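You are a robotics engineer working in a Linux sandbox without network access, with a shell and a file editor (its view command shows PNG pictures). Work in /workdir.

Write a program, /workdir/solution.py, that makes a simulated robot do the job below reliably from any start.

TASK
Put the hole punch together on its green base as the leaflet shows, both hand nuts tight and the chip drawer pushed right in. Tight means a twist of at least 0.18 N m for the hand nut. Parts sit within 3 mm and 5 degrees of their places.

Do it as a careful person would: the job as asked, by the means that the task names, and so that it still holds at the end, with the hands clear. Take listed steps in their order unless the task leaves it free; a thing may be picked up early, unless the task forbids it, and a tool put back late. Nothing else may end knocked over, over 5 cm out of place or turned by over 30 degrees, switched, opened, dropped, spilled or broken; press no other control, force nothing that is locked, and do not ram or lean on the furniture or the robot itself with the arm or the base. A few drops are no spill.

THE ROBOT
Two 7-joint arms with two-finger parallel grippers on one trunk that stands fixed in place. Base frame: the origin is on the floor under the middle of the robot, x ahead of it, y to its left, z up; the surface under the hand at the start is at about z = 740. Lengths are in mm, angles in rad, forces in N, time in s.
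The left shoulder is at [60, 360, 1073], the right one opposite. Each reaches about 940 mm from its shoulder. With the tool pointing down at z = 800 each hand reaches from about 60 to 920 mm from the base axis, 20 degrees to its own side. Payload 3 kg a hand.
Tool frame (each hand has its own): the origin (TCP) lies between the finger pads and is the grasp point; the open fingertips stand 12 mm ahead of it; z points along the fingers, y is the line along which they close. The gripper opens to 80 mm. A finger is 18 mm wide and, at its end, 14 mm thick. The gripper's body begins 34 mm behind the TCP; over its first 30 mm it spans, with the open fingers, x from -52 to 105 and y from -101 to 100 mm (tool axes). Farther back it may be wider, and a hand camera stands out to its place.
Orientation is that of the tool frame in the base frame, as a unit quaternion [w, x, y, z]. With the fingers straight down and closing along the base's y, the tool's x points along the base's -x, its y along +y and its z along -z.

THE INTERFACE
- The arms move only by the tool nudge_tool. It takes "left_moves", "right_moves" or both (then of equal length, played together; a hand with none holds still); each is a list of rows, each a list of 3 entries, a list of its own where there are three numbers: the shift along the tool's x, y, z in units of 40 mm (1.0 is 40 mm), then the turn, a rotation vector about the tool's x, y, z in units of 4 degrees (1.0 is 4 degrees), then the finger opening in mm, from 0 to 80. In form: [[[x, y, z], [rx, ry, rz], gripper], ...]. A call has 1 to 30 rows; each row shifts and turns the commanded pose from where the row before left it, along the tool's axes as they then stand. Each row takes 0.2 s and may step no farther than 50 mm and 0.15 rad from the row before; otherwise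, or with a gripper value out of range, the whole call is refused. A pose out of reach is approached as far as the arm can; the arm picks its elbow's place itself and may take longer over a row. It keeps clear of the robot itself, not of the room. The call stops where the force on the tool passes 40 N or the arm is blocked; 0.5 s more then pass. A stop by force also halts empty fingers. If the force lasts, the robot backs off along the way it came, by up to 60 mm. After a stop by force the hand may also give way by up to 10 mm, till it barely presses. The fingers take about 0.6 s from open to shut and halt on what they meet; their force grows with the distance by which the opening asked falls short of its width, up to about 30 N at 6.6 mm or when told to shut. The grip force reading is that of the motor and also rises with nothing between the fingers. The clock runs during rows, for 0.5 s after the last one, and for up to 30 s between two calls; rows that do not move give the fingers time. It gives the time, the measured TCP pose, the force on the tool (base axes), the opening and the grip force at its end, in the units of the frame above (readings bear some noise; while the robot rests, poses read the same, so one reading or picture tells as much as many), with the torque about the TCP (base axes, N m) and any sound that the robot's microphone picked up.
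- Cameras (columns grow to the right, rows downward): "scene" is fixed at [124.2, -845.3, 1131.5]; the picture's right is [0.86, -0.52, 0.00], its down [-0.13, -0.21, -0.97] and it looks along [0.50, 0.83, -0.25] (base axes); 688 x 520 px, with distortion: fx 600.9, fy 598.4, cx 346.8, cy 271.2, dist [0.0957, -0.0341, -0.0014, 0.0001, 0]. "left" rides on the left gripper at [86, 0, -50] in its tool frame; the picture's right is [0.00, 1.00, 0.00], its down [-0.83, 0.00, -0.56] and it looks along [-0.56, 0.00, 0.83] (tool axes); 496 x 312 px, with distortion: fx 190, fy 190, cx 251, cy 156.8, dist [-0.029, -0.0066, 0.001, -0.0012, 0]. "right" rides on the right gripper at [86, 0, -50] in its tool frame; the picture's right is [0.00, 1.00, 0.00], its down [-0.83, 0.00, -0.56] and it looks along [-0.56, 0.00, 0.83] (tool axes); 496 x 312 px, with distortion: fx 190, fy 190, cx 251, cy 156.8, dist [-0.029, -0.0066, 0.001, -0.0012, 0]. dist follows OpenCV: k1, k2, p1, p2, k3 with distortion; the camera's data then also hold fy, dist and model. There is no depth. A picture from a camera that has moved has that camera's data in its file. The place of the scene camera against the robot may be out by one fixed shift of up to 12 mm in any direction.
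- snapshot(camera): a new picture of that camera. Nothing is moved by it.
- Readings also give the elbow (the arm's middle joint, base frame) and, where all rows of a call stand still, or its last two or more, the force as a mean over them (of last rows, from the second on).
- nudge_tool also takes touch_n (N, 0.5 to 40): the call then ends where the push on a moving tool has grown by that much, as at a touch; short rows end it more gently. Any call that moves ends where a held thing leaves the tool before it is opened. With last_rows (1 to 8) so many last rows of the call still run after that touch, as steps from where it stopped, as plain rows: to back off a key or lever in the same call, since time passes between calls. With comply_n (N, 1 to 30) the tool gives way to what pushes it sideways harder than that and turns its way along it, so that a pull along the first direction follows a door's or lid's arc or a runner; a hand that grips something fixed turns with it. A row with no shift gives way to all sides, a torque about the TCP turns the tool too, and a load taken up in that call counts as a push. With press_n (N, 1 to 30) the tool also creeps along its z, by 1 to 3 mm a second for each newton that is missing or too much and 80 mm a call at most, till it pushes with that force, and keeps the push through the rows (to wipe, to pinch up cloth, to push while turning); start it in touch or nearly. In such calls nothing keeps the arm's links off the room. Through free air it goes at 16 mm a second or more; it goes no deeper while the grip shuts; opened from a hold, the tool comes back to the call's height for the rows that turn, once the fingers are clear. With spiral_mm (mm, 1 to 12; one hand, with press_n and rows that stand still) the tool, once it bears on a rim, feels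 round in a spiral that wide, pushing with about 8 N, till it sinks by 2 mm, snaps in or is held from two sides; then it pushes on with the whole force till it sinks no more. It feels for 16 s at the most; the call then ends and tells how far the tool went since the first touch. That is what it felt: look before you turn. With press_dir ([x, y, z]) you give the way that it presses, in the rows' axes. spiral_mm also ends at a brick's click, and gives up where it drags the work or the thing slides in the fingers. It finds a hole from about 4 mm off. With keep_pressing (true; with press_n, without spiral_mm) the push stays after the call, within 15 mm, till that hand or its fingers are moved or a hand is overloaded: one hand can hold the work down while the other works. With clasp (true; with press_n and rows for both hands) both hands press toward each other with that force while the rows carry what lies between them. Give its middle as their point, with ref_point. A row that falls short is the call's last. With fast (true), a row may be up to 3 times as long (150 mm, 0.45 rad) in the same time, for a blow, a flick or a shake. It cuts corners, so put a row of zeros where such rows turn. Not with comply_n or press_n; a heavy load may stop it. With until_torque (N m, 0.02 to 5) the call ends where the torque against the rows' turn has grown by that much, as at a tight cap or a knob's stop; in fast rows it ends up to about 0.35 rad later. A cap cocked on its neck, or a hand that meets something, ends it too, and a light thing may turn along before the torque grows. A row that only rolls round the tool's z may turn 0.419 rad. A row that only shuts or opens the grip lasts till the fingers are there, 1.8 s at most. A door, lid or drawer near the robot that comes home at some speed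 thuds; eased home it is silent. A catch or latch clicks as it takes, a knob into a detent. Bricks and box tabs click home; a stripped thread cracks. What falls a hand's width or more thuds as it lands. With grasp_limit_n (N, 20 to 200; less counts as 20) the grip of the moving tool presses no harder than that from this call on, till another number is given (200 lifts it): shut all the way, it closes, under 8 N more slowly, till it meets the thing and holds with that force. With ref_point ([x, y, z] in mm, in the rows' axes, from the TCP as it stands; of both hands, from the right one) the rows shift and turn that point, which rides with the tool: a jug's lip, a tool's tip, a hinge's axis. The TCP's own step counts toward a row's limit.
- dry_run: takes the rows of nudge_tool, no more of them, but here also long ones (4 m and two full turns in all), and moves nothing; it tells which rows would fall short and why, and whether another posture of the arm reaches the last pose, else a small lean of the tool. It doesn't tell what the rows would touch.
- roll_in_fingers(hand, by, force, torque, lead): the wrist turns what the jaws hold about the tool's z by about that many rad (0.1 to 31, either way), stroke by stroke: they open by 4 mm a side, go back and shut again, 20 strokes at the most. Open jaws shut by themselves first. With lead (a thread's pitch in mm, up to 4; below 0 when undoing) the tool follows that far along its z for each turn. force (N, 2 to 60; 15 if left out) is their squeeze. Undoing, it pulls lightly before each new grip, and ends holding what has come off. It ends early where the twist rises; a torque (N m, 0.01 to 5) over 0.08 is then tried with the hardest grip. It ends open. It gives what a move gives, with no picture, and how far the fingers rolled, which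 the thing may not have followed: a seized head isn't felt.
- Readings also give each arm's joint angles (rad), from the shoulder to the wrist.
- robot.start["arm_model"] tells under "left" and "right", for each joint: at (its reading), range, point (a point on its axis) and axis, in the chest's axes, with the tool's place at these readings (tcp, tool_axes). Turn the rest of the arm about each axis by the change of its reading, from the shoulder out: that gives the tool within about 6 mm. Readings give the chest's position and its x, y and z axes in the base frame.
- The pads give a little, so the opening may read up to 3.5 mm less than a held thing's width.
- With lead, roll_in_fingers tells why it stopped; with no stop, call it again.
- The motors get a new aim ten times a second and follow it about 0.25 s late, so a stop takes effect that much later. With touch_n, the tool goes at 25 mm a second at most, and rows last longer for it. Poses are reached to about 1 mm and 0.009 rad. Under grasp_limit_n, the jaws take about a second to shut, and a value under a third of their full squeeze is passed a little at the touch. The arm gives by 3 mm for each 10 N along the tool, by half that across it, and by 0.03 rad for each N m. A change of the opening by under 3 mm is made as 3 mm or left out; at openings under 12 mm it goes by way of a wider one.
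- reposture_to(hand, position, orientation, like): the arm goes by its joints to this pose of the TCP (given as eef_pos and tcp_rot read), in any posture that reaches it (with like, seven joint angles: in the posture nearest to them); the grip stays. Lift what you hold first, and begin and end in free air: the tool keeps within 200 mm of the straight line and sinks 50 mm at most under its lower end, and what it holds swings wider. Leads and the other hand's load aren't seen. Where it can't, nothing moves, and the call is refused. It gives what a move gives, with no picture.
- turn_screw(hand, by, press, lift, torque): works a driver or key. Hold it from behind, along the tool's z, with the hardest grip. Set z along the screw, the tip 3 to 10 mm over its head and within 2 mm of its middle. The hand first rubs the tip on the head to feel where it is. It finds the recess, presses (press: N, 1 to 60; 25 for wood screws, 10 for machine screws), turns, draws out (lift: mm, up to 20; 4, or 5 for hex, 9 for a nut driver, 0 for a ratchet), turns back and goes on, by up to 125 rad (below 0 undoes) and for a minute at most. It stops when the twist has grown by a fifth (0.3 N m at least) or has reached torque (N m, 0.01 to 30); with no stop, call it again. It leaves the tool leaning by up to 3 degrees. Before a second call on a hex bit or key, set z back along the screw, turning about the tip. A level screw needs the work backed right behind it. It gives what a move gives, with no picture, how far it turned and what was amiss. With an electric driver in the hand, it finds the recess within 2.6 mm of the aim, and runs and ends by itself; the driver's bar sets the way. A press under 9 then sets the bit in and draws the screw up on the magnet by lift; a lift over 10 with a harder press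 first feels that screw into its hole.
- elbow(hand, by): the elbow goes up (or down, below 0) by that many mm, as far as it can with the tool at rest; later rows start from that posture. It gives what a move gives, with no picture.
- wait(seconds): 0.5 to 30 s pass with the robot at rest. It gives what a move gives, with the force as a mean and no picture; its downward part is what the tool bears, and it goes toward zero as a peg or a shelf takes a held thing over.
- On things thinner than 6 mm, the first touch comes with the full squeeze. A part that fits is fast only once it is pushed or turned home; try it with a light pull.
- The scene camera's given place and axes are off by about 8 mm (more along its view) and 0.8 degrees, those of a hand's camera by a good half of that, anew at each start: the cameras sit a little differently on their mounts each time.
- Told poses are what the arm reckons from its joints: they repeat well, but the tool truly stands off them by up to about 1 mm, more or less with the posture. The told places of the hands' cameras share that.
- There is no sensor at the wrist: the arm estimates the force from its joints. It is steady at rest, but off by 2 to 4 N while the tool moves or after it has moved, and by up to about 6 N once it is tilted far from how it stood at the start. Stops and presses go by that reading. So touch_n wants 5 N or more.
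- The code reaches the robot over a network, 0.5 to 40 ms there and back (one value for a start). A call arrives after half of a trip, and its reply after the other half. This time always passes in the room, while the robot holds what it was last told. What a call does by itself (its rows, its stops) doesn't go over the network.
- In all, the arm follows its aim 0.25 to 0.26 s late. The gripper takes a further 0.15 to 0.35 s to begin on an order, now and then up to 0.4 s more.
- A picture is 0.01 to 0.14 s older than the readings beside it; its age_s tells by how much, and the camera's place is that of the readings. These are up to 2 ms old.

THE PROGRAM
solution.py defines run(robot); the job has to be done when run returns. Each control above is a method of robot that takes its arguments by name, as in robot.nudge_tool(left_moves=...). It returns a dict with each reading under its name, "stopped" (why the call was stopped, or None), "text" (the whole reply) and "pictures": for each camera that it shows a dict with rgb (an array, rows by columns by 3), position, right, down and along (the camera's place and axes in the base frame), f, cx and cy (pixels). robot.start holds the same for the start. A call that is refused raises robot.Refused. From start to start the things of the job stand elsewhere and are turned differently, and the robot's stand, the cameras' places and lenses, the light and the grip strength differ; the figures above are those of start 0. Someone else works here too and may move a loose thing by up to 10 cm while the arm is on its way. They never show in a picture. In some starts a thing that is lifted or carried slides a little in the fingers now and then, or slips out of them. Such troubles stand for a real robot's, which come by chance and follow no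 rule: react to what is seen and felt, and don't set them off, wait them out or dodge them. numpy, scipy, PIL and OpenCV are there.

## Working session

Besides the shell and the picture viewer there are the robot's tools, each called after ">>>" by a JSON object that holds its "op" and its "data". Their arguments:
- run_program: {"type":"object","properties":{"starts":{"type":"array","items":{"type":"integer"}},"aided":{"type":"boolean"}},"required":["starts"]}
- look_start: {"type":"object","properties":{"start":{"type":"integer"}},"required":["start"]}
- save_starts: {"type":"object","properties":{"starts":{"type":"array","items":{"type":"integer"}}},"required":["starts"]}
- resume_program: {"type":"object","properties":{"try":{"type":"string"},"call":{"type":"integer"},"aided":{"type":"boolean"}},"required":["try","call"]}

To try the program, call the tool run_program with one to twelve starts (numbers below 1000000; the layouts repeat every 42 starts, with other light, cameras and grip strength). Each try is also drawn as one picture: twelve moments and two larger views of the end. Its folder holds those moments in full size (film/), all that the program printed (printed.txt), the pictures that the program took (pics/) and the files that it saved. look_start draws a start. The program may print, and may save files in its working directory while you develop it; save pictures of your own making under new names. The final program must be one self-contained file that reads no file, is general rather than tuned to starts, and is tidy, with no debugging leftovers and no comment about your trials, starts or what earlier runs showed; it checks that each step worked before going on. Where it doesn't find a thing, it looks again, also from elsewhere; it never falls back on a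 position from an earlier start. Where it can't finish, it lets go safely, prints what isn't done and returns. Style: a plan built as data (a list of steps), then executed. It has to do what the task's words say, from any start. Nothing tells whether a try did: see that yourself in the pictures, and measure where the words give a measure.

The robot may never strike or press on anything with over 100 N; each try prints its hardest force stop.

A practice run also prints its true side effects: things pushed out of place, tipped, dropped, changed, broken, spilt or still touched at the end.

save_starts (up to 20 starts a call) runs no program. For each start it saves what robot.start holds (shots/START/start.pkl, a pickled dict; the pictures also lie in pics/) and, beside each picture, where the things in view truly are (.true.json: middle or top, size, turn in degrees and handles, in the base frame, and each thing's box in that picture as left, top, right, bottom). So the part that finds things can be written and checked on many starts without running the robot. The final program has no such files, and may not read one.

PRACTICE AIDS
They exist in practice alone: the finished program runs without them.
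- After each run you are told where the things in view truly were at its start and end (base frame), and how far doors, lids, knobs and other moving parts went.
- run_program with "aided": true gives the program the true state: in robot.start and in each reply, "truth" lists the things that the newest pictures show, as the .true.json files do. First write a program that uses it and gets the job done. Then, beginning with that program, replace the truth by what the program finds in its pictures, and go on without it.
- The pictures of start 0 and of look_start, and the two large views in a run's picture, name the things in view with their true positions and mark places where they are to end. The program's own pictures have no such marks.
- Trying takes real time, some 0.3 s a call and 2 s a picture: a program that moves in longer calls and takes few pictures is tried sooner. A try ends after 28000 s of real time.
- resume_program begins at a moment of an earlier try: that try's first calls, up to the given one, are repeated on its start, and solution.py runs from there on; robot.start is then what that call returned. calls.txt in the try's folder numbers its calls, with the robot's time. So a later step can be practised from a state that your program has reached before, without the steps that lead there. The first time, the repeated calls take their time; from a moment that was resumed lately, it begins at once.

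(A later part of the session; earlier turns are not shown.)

>>> {"op": "run_program", "data": {"starts": [4212,4213,4214,4215,4216,4217,4218,4219,4220,4221,4222,4223], "aided": true}}

```text
start 4212: the program ran to its end; ended at 52 s after 32 calls; force stops 0; side effects: none; picture: runs/022_start4212/film.png
truly, at the start (base frame, mm): die plate middle [734.0, 186.0, 751.0], turned 6.0 degrees; guide block middle [792.0, 278.0, 782.0], turned 167.0 degrees; brass spacer middle [591.0, -268.0, 758.0], turned -86.0 degrees; brass spacer middle [635.0, -264.0, 758.0], turned -86.0 degrees; return spring middle [781.0, -191.0, 753.0], turned 88.0 degrees; punch pin middle [620.0, 90.0, 745.0], turned -31.0 degrees; return spring middle [521.0, -139.0, 753.0], turned 29.0 degrees; punch pin middle [671.0, 131.0, 745.0], turned 66.0 degrees; return spring middle [831.0, -137.0, 753.0], turned 93.0 degrees; punch pin middle [588.0, 0.0, 745.0], turned -16.0 degrees; return spring middle [735.0, 29.0, 753.0], turned -15.0 degrees; punch pin middle [558.0, -66.0, 745.0], turned -6.0 degrees; press bar middle [814.0, 13.0, 759.0], turned -87.0 degrees; chip drawer middle [646.0, -401.0, 748.0], turned 76.0 degrees; hand nut middle [719.0, -261.0, 756.0], turned 41.0 degrees; hand nut middle [874.0, -297.0, 748.0], turned 101.0 degrees
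truly, at the end (base frame, mm): die plate middle [734.0, 186.0, 751.0], turned 6.0 degrees; guide block middle [792.0, 278.0, 782.0], turned 167.0 degrees; brass spacer middle [591.0, -268.0, 758.0], turned -86.0 degrees; brass spacer middle [635.0, -264.0, 758.0], turned -86.0 degrees; return spring middle [781.0, -191.0, 753.0], turned 88.0 degrees; punch pin middle [620.0, 90.0, 745.0], turned -31.0 degrees; return spring middle [521.0, -139.0, 753.0], turned 29.0 degrees; punch pin middle [671.0, 131.0, 745.0], turned 66.0 degrees; return spring middle [831.0, -137.0, 753.0], turned 93.0 degrees; punch pin middle [588.0, 0.0, 745.0], turned -16.0 degrees; return spring middle [735.0, 29.0, 753.0], turned -15.0 degrees; punch pin middle [558.0, -66.0, 745.0], turned -6.0 degrees; press bar middle [814.0, 13.0, 759.0], turned -87.0 degrees; chip drawer middle [646.0, -401.0, 748.0], turned 76.0 degrees; hand nut middle [719.0, -261.0, 756.0], turned 41.0 degrees; hand nut middle [874.0, -297.0, 748.0], turned 101.0 degrees
real 33 s, in calls 33 s

start 4213: the program ran to its end; ended at 49 s after 32 calls; force stops 0; side effects: none; picture: runs/022_start4213/film.png
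truly, at the start (base frame, mm): die plate middle [618.0, 186.0, 751.0], turned -6.0 degrees; guide block middle [626.0, 262.0, 783.0], turned -6.0 degrees; brass spacer middle [564.0, -261.0, 758.0], turned -90.0 degrees; brass spacer middle [608.0, -261.0, 758.0], turned -90.0 degrees; return spring middle [499.0, 15.0, 753.0], turned -91.0 degrees; punch pin middle [762.0, -253.0, 745.0], turned -55.0 degrees; return spring middle [389.0, -91.0, 753.0], turned -96.0 degrees; punch pin middle [535.0, -31.0, 745.0], turned -29.0 degrees; return spring middle [622.0, -114.0, 753.0], turned -13.0 degrees; punch pin middle [379.0, -186.0, 745.0], turned 129.0 degrees; return spring middle [627.0, -209.0, 761.0], turned 127.0 degrees; punch pin middle [525.0, 55.0, 745.0], turned -95.0 degrees; press bar middle [713.0, 6.0, 759.0], turned -106.0 degrees; chip drawer middle [632.0, -430.0, 748.0], turned -148.0 degrees; hand nut middle [652.0, -261.0, 756.0], turned -90.0 degrees; hand nut middle [804.0, -315.0, 748.0], turned -4.0 degrees
truly, at the end (base frame, mm): die plate middle [618.0, 186.0, 751.0], turned -6.0 degrees; guide block middle [626.0, 262.0, 783.0], turned -6.0 degrees; brass spacer middle [564.0, -261.0, 758.0], turned -90.0 degrees; brass spacer middle [608.0, -261.0, 758.0], turned -90.0 degrees; return spring middle [499.0, 15.0, 753.0], turned -91.0 degrees; punch pin middle [762.0, -253.0, 745.0], turned -55.0 degrees; return spring middle [389.0, -91.0, 753.0], turned -96.0 degrees; punch pin middle [535.0, -31.0, 745.0], turned -29.0 degrees; return spring middle [622.0, -114.0, 753.0], turned -13.0 degrees; punch pin middle [379.0, -186.0, 745.0], turned 129.0 degrees; return spring middle [627.0, -209.0, 761.0], turned 127.0 degrees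; punch pin middle [525.0, 55.0, 745.0], turned -95.0 degrees; press bar middle [713.0, 6.0, 759.0], turned -106.0 degrees; chip drawer middle [632.0, -430.0, 748.0], turned -148.0 degrees; hand nut middle [652.0, -261.0, 756.0], turned -90.0 degrees; hand nut middle [804.0, -315.0, 748.0], turned -4.0 degrees
real 31 s, in calls 30 s

start 4214: the program ran to its end; ended at 50 s after 32 calls; force stops 0; side effects: none; picture: runs/022_start4214/film.png
truly, at the start (base frame, mm): die plate middle [489.0, 156.0, 751.0], turned 9.0 degrees; guide block middle [410.0, -30.0, 775.0], turned -109.0 degrees; brass spacer middle [488.0, -289.0, 758.0], turned -93.0 degrees; brass spacer middle [532.0, -292.0, 758.0], turned -93.0 degrees; return spring middle [528.0, -107.0, 753.0], turned 84.0 degrees; punch pin middle [357.0, -221.0, 745.0], turned 161.0 degrees; return spring middle [674.0, -190.0, 753.0], turned -111.0 degrees; punch pin middle [420.0, -227.0, 745.0], turned -96.0 degrees; return spring middle [634.0, 49.0, 753.0], turned -38.0 degrees; punch pin middle [692.0, 96.0, 745.0], turned -172.0 degrees; return spring middle [834.0, -322.0, 753.0], turned -21.0 degrees; punch pin middle [615.0, -266.0, 753.0], turned 43.0 degrees; press bar middle [708.0, -82.0, 759.0], turned -95.0 degrees; chip drawer middle [543.0, -440.0, 748.0], turned 58.0 degrees; hand nut middle [576.0, -294.0, 756.0], turned -93.0 degrees; hand nut middle [778.0, -286.0, 748.0], turned 4.0 degrees
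truly, at the end (base frame, mm): die plate middle [489.0, 156.0, 751.0], turned 9.0 degrees; guide block middle [410.0, -30.0, 775.0], turned -109.0 degrees; brass spacer middle [488.0, -289.0, 758.0], turned -93.0 degrees; brass spacer middle [532.0, -292.0, 758.0], turned -93.0 degrees; return spring middle [528.0, -107.0, 753.0], turned 84.0 degrees; punch pin middle [357.0, -221.0, 745.0], turned 161.0 degrees; return spring middle [674.0, -190.0, 753.0], turned -111.0 degrees; punch pin middle [420.0, -227.0, 745.0], turned -96.0 degrees; return spring middle [634.0, 49.0, 753.0], turned -38.0 degrees; punch pin middle [692.0, 96.0, 745.0], turned -172.0 degrees; return spring middle [834.0, -322.0, 753.0], turned -21.0 degrees; punch pin middle [615.0, -266.0, 753.0], turned 43.0 degrees; press bar middle [708.0, -82.0, 759.0], turned -95.0 degrees; chip drawer middle [543.0, -440.0, 748.0], turned 58.0 degrees; hand nut middle [576.0, -294.0, 756.0], turned -93.0 degrees; hand nut middle [778.0, -286.0, 748.0], turned 4.0 degrees
real 31 s, in calls 31 s

start 4215: the program ran to its end; ended at 49 s after 32 calls; force stops 0; side effects: none; picture: runs/022_start4215/film.png
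truly, at the start (base frame, mm): die plate middle [706.0, 284.0, 751.0], turned 8.0 degrees; guide block middle [605.0, 402.0, 779.0], turned -2.0 degrees; brass spacer middle [623.0, -151.0, 758.0], turned -94.0 degrees; brass spacer middle [667.0, -155.0, 758.0], turned -94.0 degrees; return spring middle [650.0, 217.0, 753.0], turned 108.0 degrees; punch pin middle [542.0, -20.0, 745.0], turned 177.0 degrees; return spring middle [528.0, 36.0, 753.0], turned -128.0 degrees; punch pin middle [833.0, 162.0, 745.0], turned 174.0 degrees; return spring middle [600.0, 97.0, 753.0], turned 135.0 degrees; punch pin middle [425.0, -222.0, 745.0], turned -140.0 degrees; return spring middle [828.0, -30.0, 753.0], turned 174.0 degrees; punch pin middle [552.0, -141.0, 745.0], turned -114.0 degrees; press bar middle [765.0, 150.0, 759.0], turned -91.0 degrees; chip drawer middle [508.0, -333.0, 748.0], turned -12.0 degrees; hand nut middle [821.0, -244.0, 748.0], turned -3.0 degrees; hand nut middle [758.0, -161.0, 756.0], turned -94.0 degrees
truly, at the end (base frame, mm): die plate middle [706.0, 284.0, 751.0], turned 8.0 degrees; guide block middle [605.0, 402.0, 779.0], turned -2.0 degrees; brass spacer middle [623.0, -151.0, 758.0], turned -94.0 degrees; brass spacer middle [667.0, -155.0, 758.0], turned -94.0 degrees; return spring middle [650.0, 217.0, 753.0], turned 108.0 degrees; punch pin middle [542.0, -20.0, 745.0], turned 177.0 degrees; return spring middle [528.0, 36.0, 753.0], turned -128.0 degrees; punch pin middle [833.0, 162.0, 745.0], turned 174.0 degrees; return spring middle [600.0, 97.0, 753.0], turned 135.0 degrees; punch pin middle [425.0, -222.0, 745.0], turned -140.0 degrees; return spring middle [828.0, -30.0, 753.0], turned 174.0 degrees; punch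 pin middle [552.0, -141.0, 745.0], turned -114.0 degrees; press bar middle [765.0, 150.0, 759.0], turned -91.0 degrees; chip drawer middle [508.0, -333.0, 748.0], turned -12.0 degrees; hand nut middle [821.0, -244.0, 748.0], turned -3.0 degrees; hand nut middle [758.0, -161.0, 756.0], turned -94.0 degrees
real 33 s, in calls 32 s

start 4216: the program ran to its end; ended at 51 s after 32 calls; force stops 0; side effects: none; picture: runs/022_start4216/film.png
truly, at the start (base frame, mm): die plate middle [502.0, 246.0, 751.0], turned 27.0 degrees; guide block middle [488.0, 335.0, 783.0], turned 35.0 degrees; brass spacer middle [514.0, -161.0, 758.0], turned -90.0 degrees; brass spacer middle [558.0, -161.0, 758.0], turned -90.0 degrees; return spring middle [720.0, -129.0, 753.0], turned 74.0 degrees; punch pin middle [781.0, -163.0, 745.0], turned -53.0 degrees; return spring middle [490.0, 53.0, 753.0], turned 16.0 degrees; punch pin middle [513.0, -33.0, 749.0], turned -150.0 degrees; return spring middle [443.0, 149.0, 753.0], turned -142.0 degrees; punch pin middle [626.0, -244.0, 745.0], turned -85.0 degrees; return spring middle [566.0, -108.0, 761.0], turned -98.0 degrees; punch pin middle [660.0, 253.0, 745.0], turned -85.0 degrees; press bar middle [682.0, 42.0, 759.0], turned -105.0 degrees; chip drawer middle [638.0, -372.0, 748.0], turned 11.0 degrees; hand nut middle [467.0, -241.0, 748.0], turned 42.0 degrees; hand nut middle [601.0, -98.0, 756.0], turned -179.0 degrees
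truly, at the end (base frame, mm): die plate middle [502.0, 246.0, 751.0], turned 27.0 degrees; guide block middle [488.0, 335.0, 783.0], turned 35.0 degrees; brass spacer middle [514.0, -161.0, 758.0], turned -90.0 degrees; brass spacer middle [558.0, -161.0, 758.0], turned -90.0 degrees; return spring middle [720.0, -129.0, 753.0], turned 74.0 degrees; return spring middle [490.0, 53.0, 753.0], turned 16.0 degrees; punch pin middle [513.0, -33.0, 749.0], turned -150.0 degrees; return spring middle [443.0, 149.0, 753.0], turned -142.0 degrees; punch pin middle [626.0, -244.0, 745.0], turned -85.0 degrees; return spring middle [566.0, -108.0, 761.0], turned -98.0 degrees; punch pin middle [660.0, 253.0, 745.0], turned -85.0 degrees; press bar middle [682.0, 42.0, 759.0], turned -105.0 degrees; chip drawer middle [638.0, -372.0, 748.0], turned 11.0 degrees; hand nut middle [467.0, -241.0, 748.0], turned 42.0 degrees; hand nut middle [601.0, -98.0, 756.0], turned -179.0 degrees; locking wedge middle [645.0, 495.0, 764.0], turned -90.0 degrees
real 32 s, in calls 32 s

start 4217: the program ran to its end; ended at 48 s after 32 calls; force stops 0; side effects: none; picture: runs/022_start4217/film.png
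truly, at the start (base frame, mm): die plate middle [573.0, 261.0, 751.0], turned -15.0 degrees; guide block middle [681.0, 317.0, 781.0], turned 163.0 degrees; brass spacer middle [564.0, -161.0, 758.0], turned -90.0 degrees; brass spacer middle [608.0, -161.0, 758.0], turned -90.0 degrees; return spring middle [571.0, 155.0, 753.0], turned 40.0 degrees; punch pin middle [505.0, 91.0, 745.0], turned 161.0 degrees; return spring middle [435.0, 96.0, 753.0], turned 89.0 degrees; punch pin middle [704.0, -151.0, 751.0], turned 100.0 degrees; return spring middle [556.0, 44.0, 753.0], turned -18.0 degrees; punch pin middle [826.0, -207.0, 745.0], turned -36.0 degrees; return spring middle [508.0, -176.0, 753.0], turned 132.0 degrees; punch pin middle [410.0, -31.0, 745.0], turned 177.0 degrees; press bar middle [730.0, 121.0, 759.0], turned -77.0 degrees; chip drawer middle [642.0, -329.0, 748.0], turned 91.0 degrees; hand nut middle [652.0, -161.0, 756.0], turned -90.0 degrees; hand nut middle [716.0, 11.0, 748.0], turned 104.0 degrees
truly, at the end (base frame, mm): die plate middle [573.0, 261.0, 751.0], turned -15.0 degrees; guide block middle [681.0, 317.0, 781.0], turned 163.0 degrees; brass spacer middle [564.0, -161.0, 758.0], turned -90.0 degrees; brass spacer middle [608.0, -161.0, 758.0], turned -90.0 degrees; return spring middle [571.0, 155.0, 753.0], turned 40.0 degrees; punch pin middle [505.0, 91.0, 745.0], turned 161.0 degrees; return spring middle [435.0, 96.0, 753.0], turned 89.0 degrees; punch pin middle [704.0, -151.0, 751.0], turned 100.0 degrees; return spring middle [556.0, 44.0, 753.0], turned -18.0 degrees; punch pin middle [826.0, -207.0, 745.0], turned -36.0 degrees; return spring middle [508.0, -176.0, 753.0], turned 132.0 degrees; punch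 pin middle [410.0, -31.0, 745.0], turned 177.0 degrees; press bar middle [730.0, 121.0, 759.0], turned -77.0 degrees; chip drawer middle [642.0, -329.0, 748.0], turned 91.0 degrees; hand nut middle [652.0, -161.0, 756.0], turned -90.0 degrees; hand nut middle [716.0, 11.0, 748.0], turned 104.0 degrees
real 30 s, in calls 29 s

start 4218: the program ran to its end; ended at 48 s after 32 calls; force stops 0; side effects: none; picture: runs/022_start4218/film.png
truly, at the start (base frame, mm): die plate middle [558.0, 222.0, 751.0], turned -1.0 degrees; guide block middle [560.0, 298.0, 783.0], turned -1.0 degrees; brass spacer middle [465.0, -233.0, 758.0], turned -94.0 degrees; brass spacer middle [509.0, -235.0, 758.0], turned -94.0 degrees; return spring middle [700.0, -147.0, 753.0], turned -171.0 degrees; punch pin middle [618.0, -181.0, 753.0], turned 146.0 degrees; return spring middle [684.0, -31.0, 753.0], turned -10.0 degrees; punch pin middle [632.0, -82.0, 745.0], turned -63.0 degrees; return spring middle [460.0, -169.0, 761.0], turned -150.0 degrees; punch pin middle [759.0, -341.0, 745.0], turned 76.0 degrees; return spring middle [541.0, -72.0, 753.0], turned -125.0 degrees; punch pin middle [489.0, -280.0, 749.0], turned 172.0 degrees; press bar middle [675.0, 60.0, 759.0], turned -75.0 degrees; chip drawer middle [580.0, -328.0, 748.0], turned 0.0 degrees; hand nut middle [553.0, -238.0, 756.0], turned -94.0 degrees; hand nut middle [749.0, -238.0, 748.0], turned 152.0 degrees
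truly, at the end (base frame, mm): die plate middle [558.0, 222.0, 751.0], turned -1.0 degrees; guide block middle [560.0, 298.0, 783.0], turned -1.0 degrees; brass spacer middle [465.0, -233.0, 758.0], turned -94.0 degrees; brass spacer middle [509.0, -235.0, 758.0], turned -94.0 degrees; return spring middle [700.0, -147.0, 753.0], turned -171.0 degrees; punch pin middle [618.0, -181.0, 753.0], turned 146.0 degrees; return spring middle [684.0, -31.0, 753.0], turned -10.0 degrees; punch pin middle [632.0, -82.0, 745.0], turned -63.0 degrees; return spring middle [460.0, -169.0, 761.0], turned -150.0 degrees; punch pin middle [759.0, -341.0, 745.0], turned 76.0 degrees; return spring middle [541.0, -72.0, 753.0], turned -125.0 degrees; punch pin middle [489.0, -280.0, 749.0], turned 172.0 degrees; press bar middle [675.0, 60.0, 759.0], turned -75.0 degrees; chip drawer middle [580.0, -328.0, 748.0], turned 0.0 degrees; hand nut middle [553.0, -238.0, 756.0], turned -94.0 degrees; hand nut middle [749.0, -238.0, 748.0], turned 152.0 degrees
real 32 s, in calls 31 s

start 4219: the program ran to its end; ended at 51 s after 32 calls; force stops 0; side effects: none; picture: runs/022_start4219/film.png
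truly, at the start (base frame, mm): die plate middle [697.0, 234.0, 751.0], turned -5.0 degrees; guide block middle [693.0, 318.0, 783.0], turned 160.0 degrees; brass spacer middle [629.0, -223.0, 758.0], turned -89.0 degrees; brass spacer middle [673.0, -223.0, 758.0], turned -89.0 degrees; return spring middle [536.0, -94.0, 753.0], turned 148.0 degrees; punch pin middle [803.0, -2.0, 745.0], turned 96.0 degrees; return spring middle [811.0, -287.0, 753.0], turned -62.0 degrees; punch pin middle [782.0, -69.0, 745.0], turned 153.0 degrees; return spring middle [643.0, -70.0, 753.0], turned -78.0 degrees; punch pin middle [495.0, -14.0, 745.0], turned 6.0 degrees; return spring middle [584.0, 143.0, 753.0], turned -40.0 degrees; punch pin middle [582.0, 21.0, 745.0], turned -177.0 degrees; press bar middle [777.0, 112.0, 759.0], turned -106.0 degrees; chip drawer middle [512.0, -402.0, 748.0], turned -19.0 degrees; hand nut middle [657.0, -294.0, 748.0], turned -61.0 degrees; hand nut middle [862.0, -255.0, 748.0], turned -169.0 degrees
truly, at the end (base frame, mm): die plate middle [697.0, 234.0, 751.0], turned -5.0 degrees; guide block middle [693.0, 318.0, 783.0], turned 160.0 degrees; brass spacer middle [629.0, -223.0, 758.0], turned -89.0 degrees; brass spacer middle [673.0, -223.0, 758.0], turned -89.0 degrees; return spring middle [536.0, -94.0, 753.0], turned 148.0 degrees; punch pin middle [803.0, -2.0, 745.0], turned 96.0 degrees; return spring middle [811.0, -287.0, 753.0], turned -62.0 degrees; punch pin middle [782.0, -69.0, 745.0], turned 153.0 degrees; return spring middle [643.0, -70.0, 753.0], turned -78.0 degrees; punch pin middle [495.0, -14.0, 745.0], turned 6.0 degrees; return spring middle [584.0, 143.0, 753.0], turned -40.0 degrees; punch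 pin middle [582.0, 21.0, 745.0], turned -177.0 degrees; press bar middle [777.0, 112.0, 759.0], turned -106.0 degrees; chip drawer middle [512.0, -402.0, 748.0], turned -19.0 degrees; hand nut middle [657.0, -294.0, 748.0], turned -61.0 degrees; hand nut middle [862.0, -255.0, 748.0], turned -169.0 degrees
real 31 s, in calls 30 s

start 4220: the program ran to its end; ended at 49 s after 32 calls; force stops 0; side effects: none; picture: runs/022_start4220/film.png
truly, at the start (base frame, mm): die plate middle [592.0, 303.0, 751.0], turned -12.0 degrees; guide block middle [681.0, 406.0, 781.0], turned -172.0 degrees; brass spacer middle [560.0, -119.0, 758.0], turned -98.0 degrees; brass spacer middle [604.0, -124.0, 758.0], turned -98.0 degrees; return spring middle [475.0, -182.0, 753.0], turned 175.0 degrees; punch pin middle [656.0, 230.0, 745.0], turned 83.0 degrees; return spring middle [586.0, 46.0, 753.0], turned -169.0 degrees; punch pin middle [731.0, 297.0, 745.0], turned -28.0 degrees; return spring middle [784.0, -218.0, 753.0], turned -116.0 degrees; punch pin middle [578.0, 136.0, 745.0], turned -120.0 degrees; return spring middle [606.0, 209.0, 753.0], turned 63.0 degrees; punch pin middle [736.0, 187.0, 745.0], turned 168.0 degrees; press bar middle [791.0, 116.0, 759.0], turned -91.0 degrees; chip drawer middle [730.0, -326.0, 748.0], turned -3.0 degrees; hand nut middle [648.0, -130.0, 756.0], turned -98.0 degrees; hand nut middle [782.0, -26.0, 748.0], turned -44.0 degrees
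truly, at the end (base frame, mm): die plate middle [592.0, 303.0, 751.0], turned -12.0 degrees; guide block middle [681.0, 406.0, 781.0], turned -172.0 degrees; brass spacer middle [560.0, -119.0, 758.0], turned -98.0 degrees; brass spacer middle [604.0, -124.0, 758.0], turned -98.0 degrees; return spring middle [475.0, -182.0, 753.0], turned 175.0 degrees; punch pin middle [656.0, 230.0, 745.0], turned 83.0 degrees; return spring middle [586.0, 46.0, 753.0], turned -169.0 degrees; punch pin middle [731.0, 297.0, 745.0], turned -28.0 degrees; return spring middle [784.0, -218.0, 753.0], turned -116.0 degrees; punch pin middle [578.0, 136.0, 745.0], turned -120.0 degrees; return spring middle [606.0, 209.0, 753.0], turned 63.0 degrees; punch pin middle [736.0, 187.0, 745.0], turned 168.0 degrees; press bar middle [791.0, 116.0, 759.0], turned -91.0 degrees; chip drawer middle [730.0, -326.0, 748.0], turned -3.0 degrees; hand nut middle [648.0, -130.0, 756.0], turned -98.0 degrees; hand nut middle [782.0, -26.0, 748.0], turned -44.0 degrees
real 32 s, in calls 31 s

start 4221: the program ran to its end; ended at 50 s after 32 calls; force stops 0; side effects: none; picture: runs/022_start4221/film.png
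truly, at the start (base frame, mm): die plate middle [562.0, 144.0, 751.0], turned -5.0 degrees; guide block middle [559.0, 239.0, 783.0], turned -165.0 degrees; brass spacer middle [514.0, -311.0, 758.0], turned -90.0 degrees; brass spacer middle [558.0, -311.0, 758.0], turned -90.0 degrees; return spring middle [435.0, -128.0, 753.0], turned 118.0 degrees; punch pin middle [729.0, -330.0, 745.0], turned -148.0 degrees; return spring middle [434.0, -179.0, 753.0], turned -112.0 degrees; punch pin middle [765.0, -392.0, 745.0], turned -136.0 degrees; return spring middle [687.0, 43.0, 753.0], turned -7.0 degrees; punch pin middle [429.0, -284.0, 745.0], turned 31.0 degrees; return spring middle [575.0, -165.0, 753.0], turned -143.0 degrees; punch pin middle [372.0, -195.0, 745.0], turned 34.0 degrees; press bar middle [456.0, -54.0, 759.0], turned 153.0 degrees; chip drawer middle [638.0, -519.0, 748.0], turned -46.0 degrees; hand nut middle [661.0, -322.0, 756.0], turned 47.0 degrees; hand nut middle [704.0, -259.0, 748.0], turned 17.0 degrees
truly, at the end (base frame, mm): die plate middle [562.0, 144.0, 751.0], turned -5.0 degrees; guide block middle [559.0, 239.0, 783.0], turned -165.0 degrees; brass spacer middle [514.0, -311.0, 758.0], turned -90.0 degrees; brass spacer middle [558.0, -311.0, 758.0], turned -90.0 degrees; return spring middle [435.0, -128.0, 753.0], turned 118.0 degrees; punch pin middle [729.0, -330.0, 745.0], turned -148.0 degrees; return spring middle [434.0, -179.0, 753.0], turned -112.0 degrees; punch pin middle [765.0, -392.0, 745.0], turned -136.0 degrees; return spring middle [687.0, 43.0, 753.0], turned -7.0 degrees; punch pin middle [429.0, -284.0, 745.0], turned 31.0 degrees; return spring middle [575.0, -165.0, 753.0], turned -143.0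 degrees; punch pin middle [372.0, -195.0, 745.0], turned 34.0 degrees; press bar middle [456.0, -54.0, 759.0], turned 153.0 degrees; chip drawer middle [638.0, -519.0, 748.0], turned -46.0 degrees; hand nut middle [661.0, -322.0, 756.0], turned 47.0 degrees; hand nut middle [704.0, -259.0, 748.0], turned 17.0 degrees
real 34 s, in calls 33 s

start 4222: the program ran to its end; ended at 48 s after 32 calls; force stops 0; side effects: none; picture: runs/022_start4222/film.png
truly, at the start (base frame, mm): die plate middle [475.0, 265.0, 751.0], turned -23.0 degrees; guide block middle [677.0, 370.0, 775.0], turned -170.0 degrees; brass spacer middle [514.0, -161.0, 758.0], turned -90.0 degrees; brass spacer middle [558.0, -161.0, 758.0], turned -90.0 degrees; return spring middle [724.0, -368.0, 753.0], turned 169.0 degrees; punch pin middle [498.0, -262.0, 745.0], turned 173.0 degrees; return spring middle [346.0, 32.0, 753.0], turned 63.0 degrees; punch pin middle [715.0, -76.0, 745.0], turned 81.0 degrees; return spring middle [369.0, -195.0, 753.0], turned 140.0 degrees; punch pin middle [648.0, 199.0, 745.0], turned -28.0 degrees; return spring middle [414.0, -151.0, 753.0], turned 38.0 degrees; punch pin middle [448.0, 51.0, 745.0], turned -30.0 degrees; press bar middle [671.0, 59.0, 759.0], turned -92.0 degrees; chip drawer middle [610.0, -268.0, 748.0], turned 171.0 degrees; hand nut middle [602.0, -161.0, 756.0], turned -90.0 degrees; hand nut middle [725.0, -187.0, 748.0], turned -38.0 degrees
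truly, at the end (base frame, mm): die plate middle [475.0, 265.0, 751.0], turned -23.0 degrees; guide block middle [677.0, 370.0, 775.0], turned -170.0 degrees; brass spacer middle [514.0, -161.0, 758.0], turned -90.0 degrees; brass spacer middle [558.0, -161.0, 758.0], turned -90.0 degrees; return spring middle [724.0, -368.0, 753.0], turned 169.0 degrees; punch pin middle [498.0, -262.0, 745.0], turned 173.0 degrees; return spring middle [346.0, 32.0, 753.0], turned 63.0 degrees; punch pin middle [715.0, -76.0, 745.0], turned 81.0 degrees; return spring middle [369.0, -195.0, 753.0], turned 140.0 degrees; punch pin middle [648.0, 199.0, 745.0], turned -28.0 degrees; return spring middle [414.0, -151.0, 753.0], turned 38.0 degrees; punch pin middle [448.0, 51.0, 745.0], turned -30.0 degrees; press bar middle [671.0, 59.0, 759.0], turned -92.0 degrees; chip drawer middle [610.0, -268.0, 748.0], turned 171.0 degrees; hand nut middle [602.0, -161.0, 756.0], turned -90.0 degrees; hand nut middle [725.0, -187.0, 748.0], turned -38.0 degrees
real 32 s, in calls 32 s

start 4223: the program ran to its end; ended at 48 s after 32 calls; force stops 0; side effects: none; picture: runs/022_start4223/film.png
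truly, at the start (base frame, mm): die plate middle [517.0, 213.0, 751.0], turned -13.0 degrees; guide block middle [579.0, 376.0, 775.0], turned 180.0 degrees; brass spacer middle [425.0, -197.0, 758.0], turned -98.0 degrees; brass spacer middle [469.0, -202.0, 758.0], turned -98.0 degrees; return spring middle [492.0, 142.0, 753.0], turned -178.0 degrees; punch pin middle [499.0, 0.0, 745.0], turned -87.0 degrees; return spring middle [647.0, 74.0, 753.0], turned -67.0 degrees; punch pin middle [425.0, 98.0, 745.0], turned -161.0 degrees; return spring middle [558.0, -153.0, 761.0], turned 77.0 degrees; punch pin middle [392.0, 20.0, 745.0], turned -125.0 degrees; return spring middle [493.0, -38.0, 753.0], turned -104.0 degrees; punch pin middle [491.0, -71.0, 745.0], turned -78.0 degrees; press bar middle [652.0, -20.0, 759.0], turned 89.0 degrees; chip drawer middle [554.0, -319.0, 748.0], turned -165.0 degrees; hand nut middle [513.0, -208.0, 756.0], turned -98.0 degrees; hand nut middle [703.0, -282.0, 748.0], turned 4.0 degrees
truly, at the end (base frame, mm): die plate middle [517.0, 213.0, 751.0], turned -13.0 degrees; guide block middle [579.0, 376.0, 775.0], turned 180.0 degrees; brass spacer middle [425.0, -197.0, 758.0], turned -98.0 degrees; brass spacer middle [469.0, -202.0, 758.0], turned -98.0 degrees; return spring middle [492.0, 142.0, 753.0], turned -178.0 degrees; punch pin middle [499.0, 0.0, 745.0], turned -87.0 degrees; return spring middle [647.0, 74.0, 753.0], turned -67.0 degrees; punch pin middle [425.0, 98.0, 745.0], turned -161.0 degrees; return spring middle [558.0, -153.0, 761.0], turned 77.0 degrees; punch pin middle [392.0, 20.0, 745.0], turned -125.0 degrees; return spring middle [493.0, -38.0, 753.0], turned -104.0 degrees; punch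 pin middle [491.0, -71.0, 745.0], turned -78.0 degrees; press bar middle [652.0, -20.0, 759.0], turned 89.0 degrees; chip drawer middle [554.0, -319.0, 748.0], turned -165.0 degrees; hand nut middle [513.0, -208.0, 756.0], turned -98.0 degrees; hand nut middle [703.0, -282.0, 748.0], turned 4.0 degrees
real 32 s, in calls 31 s
```

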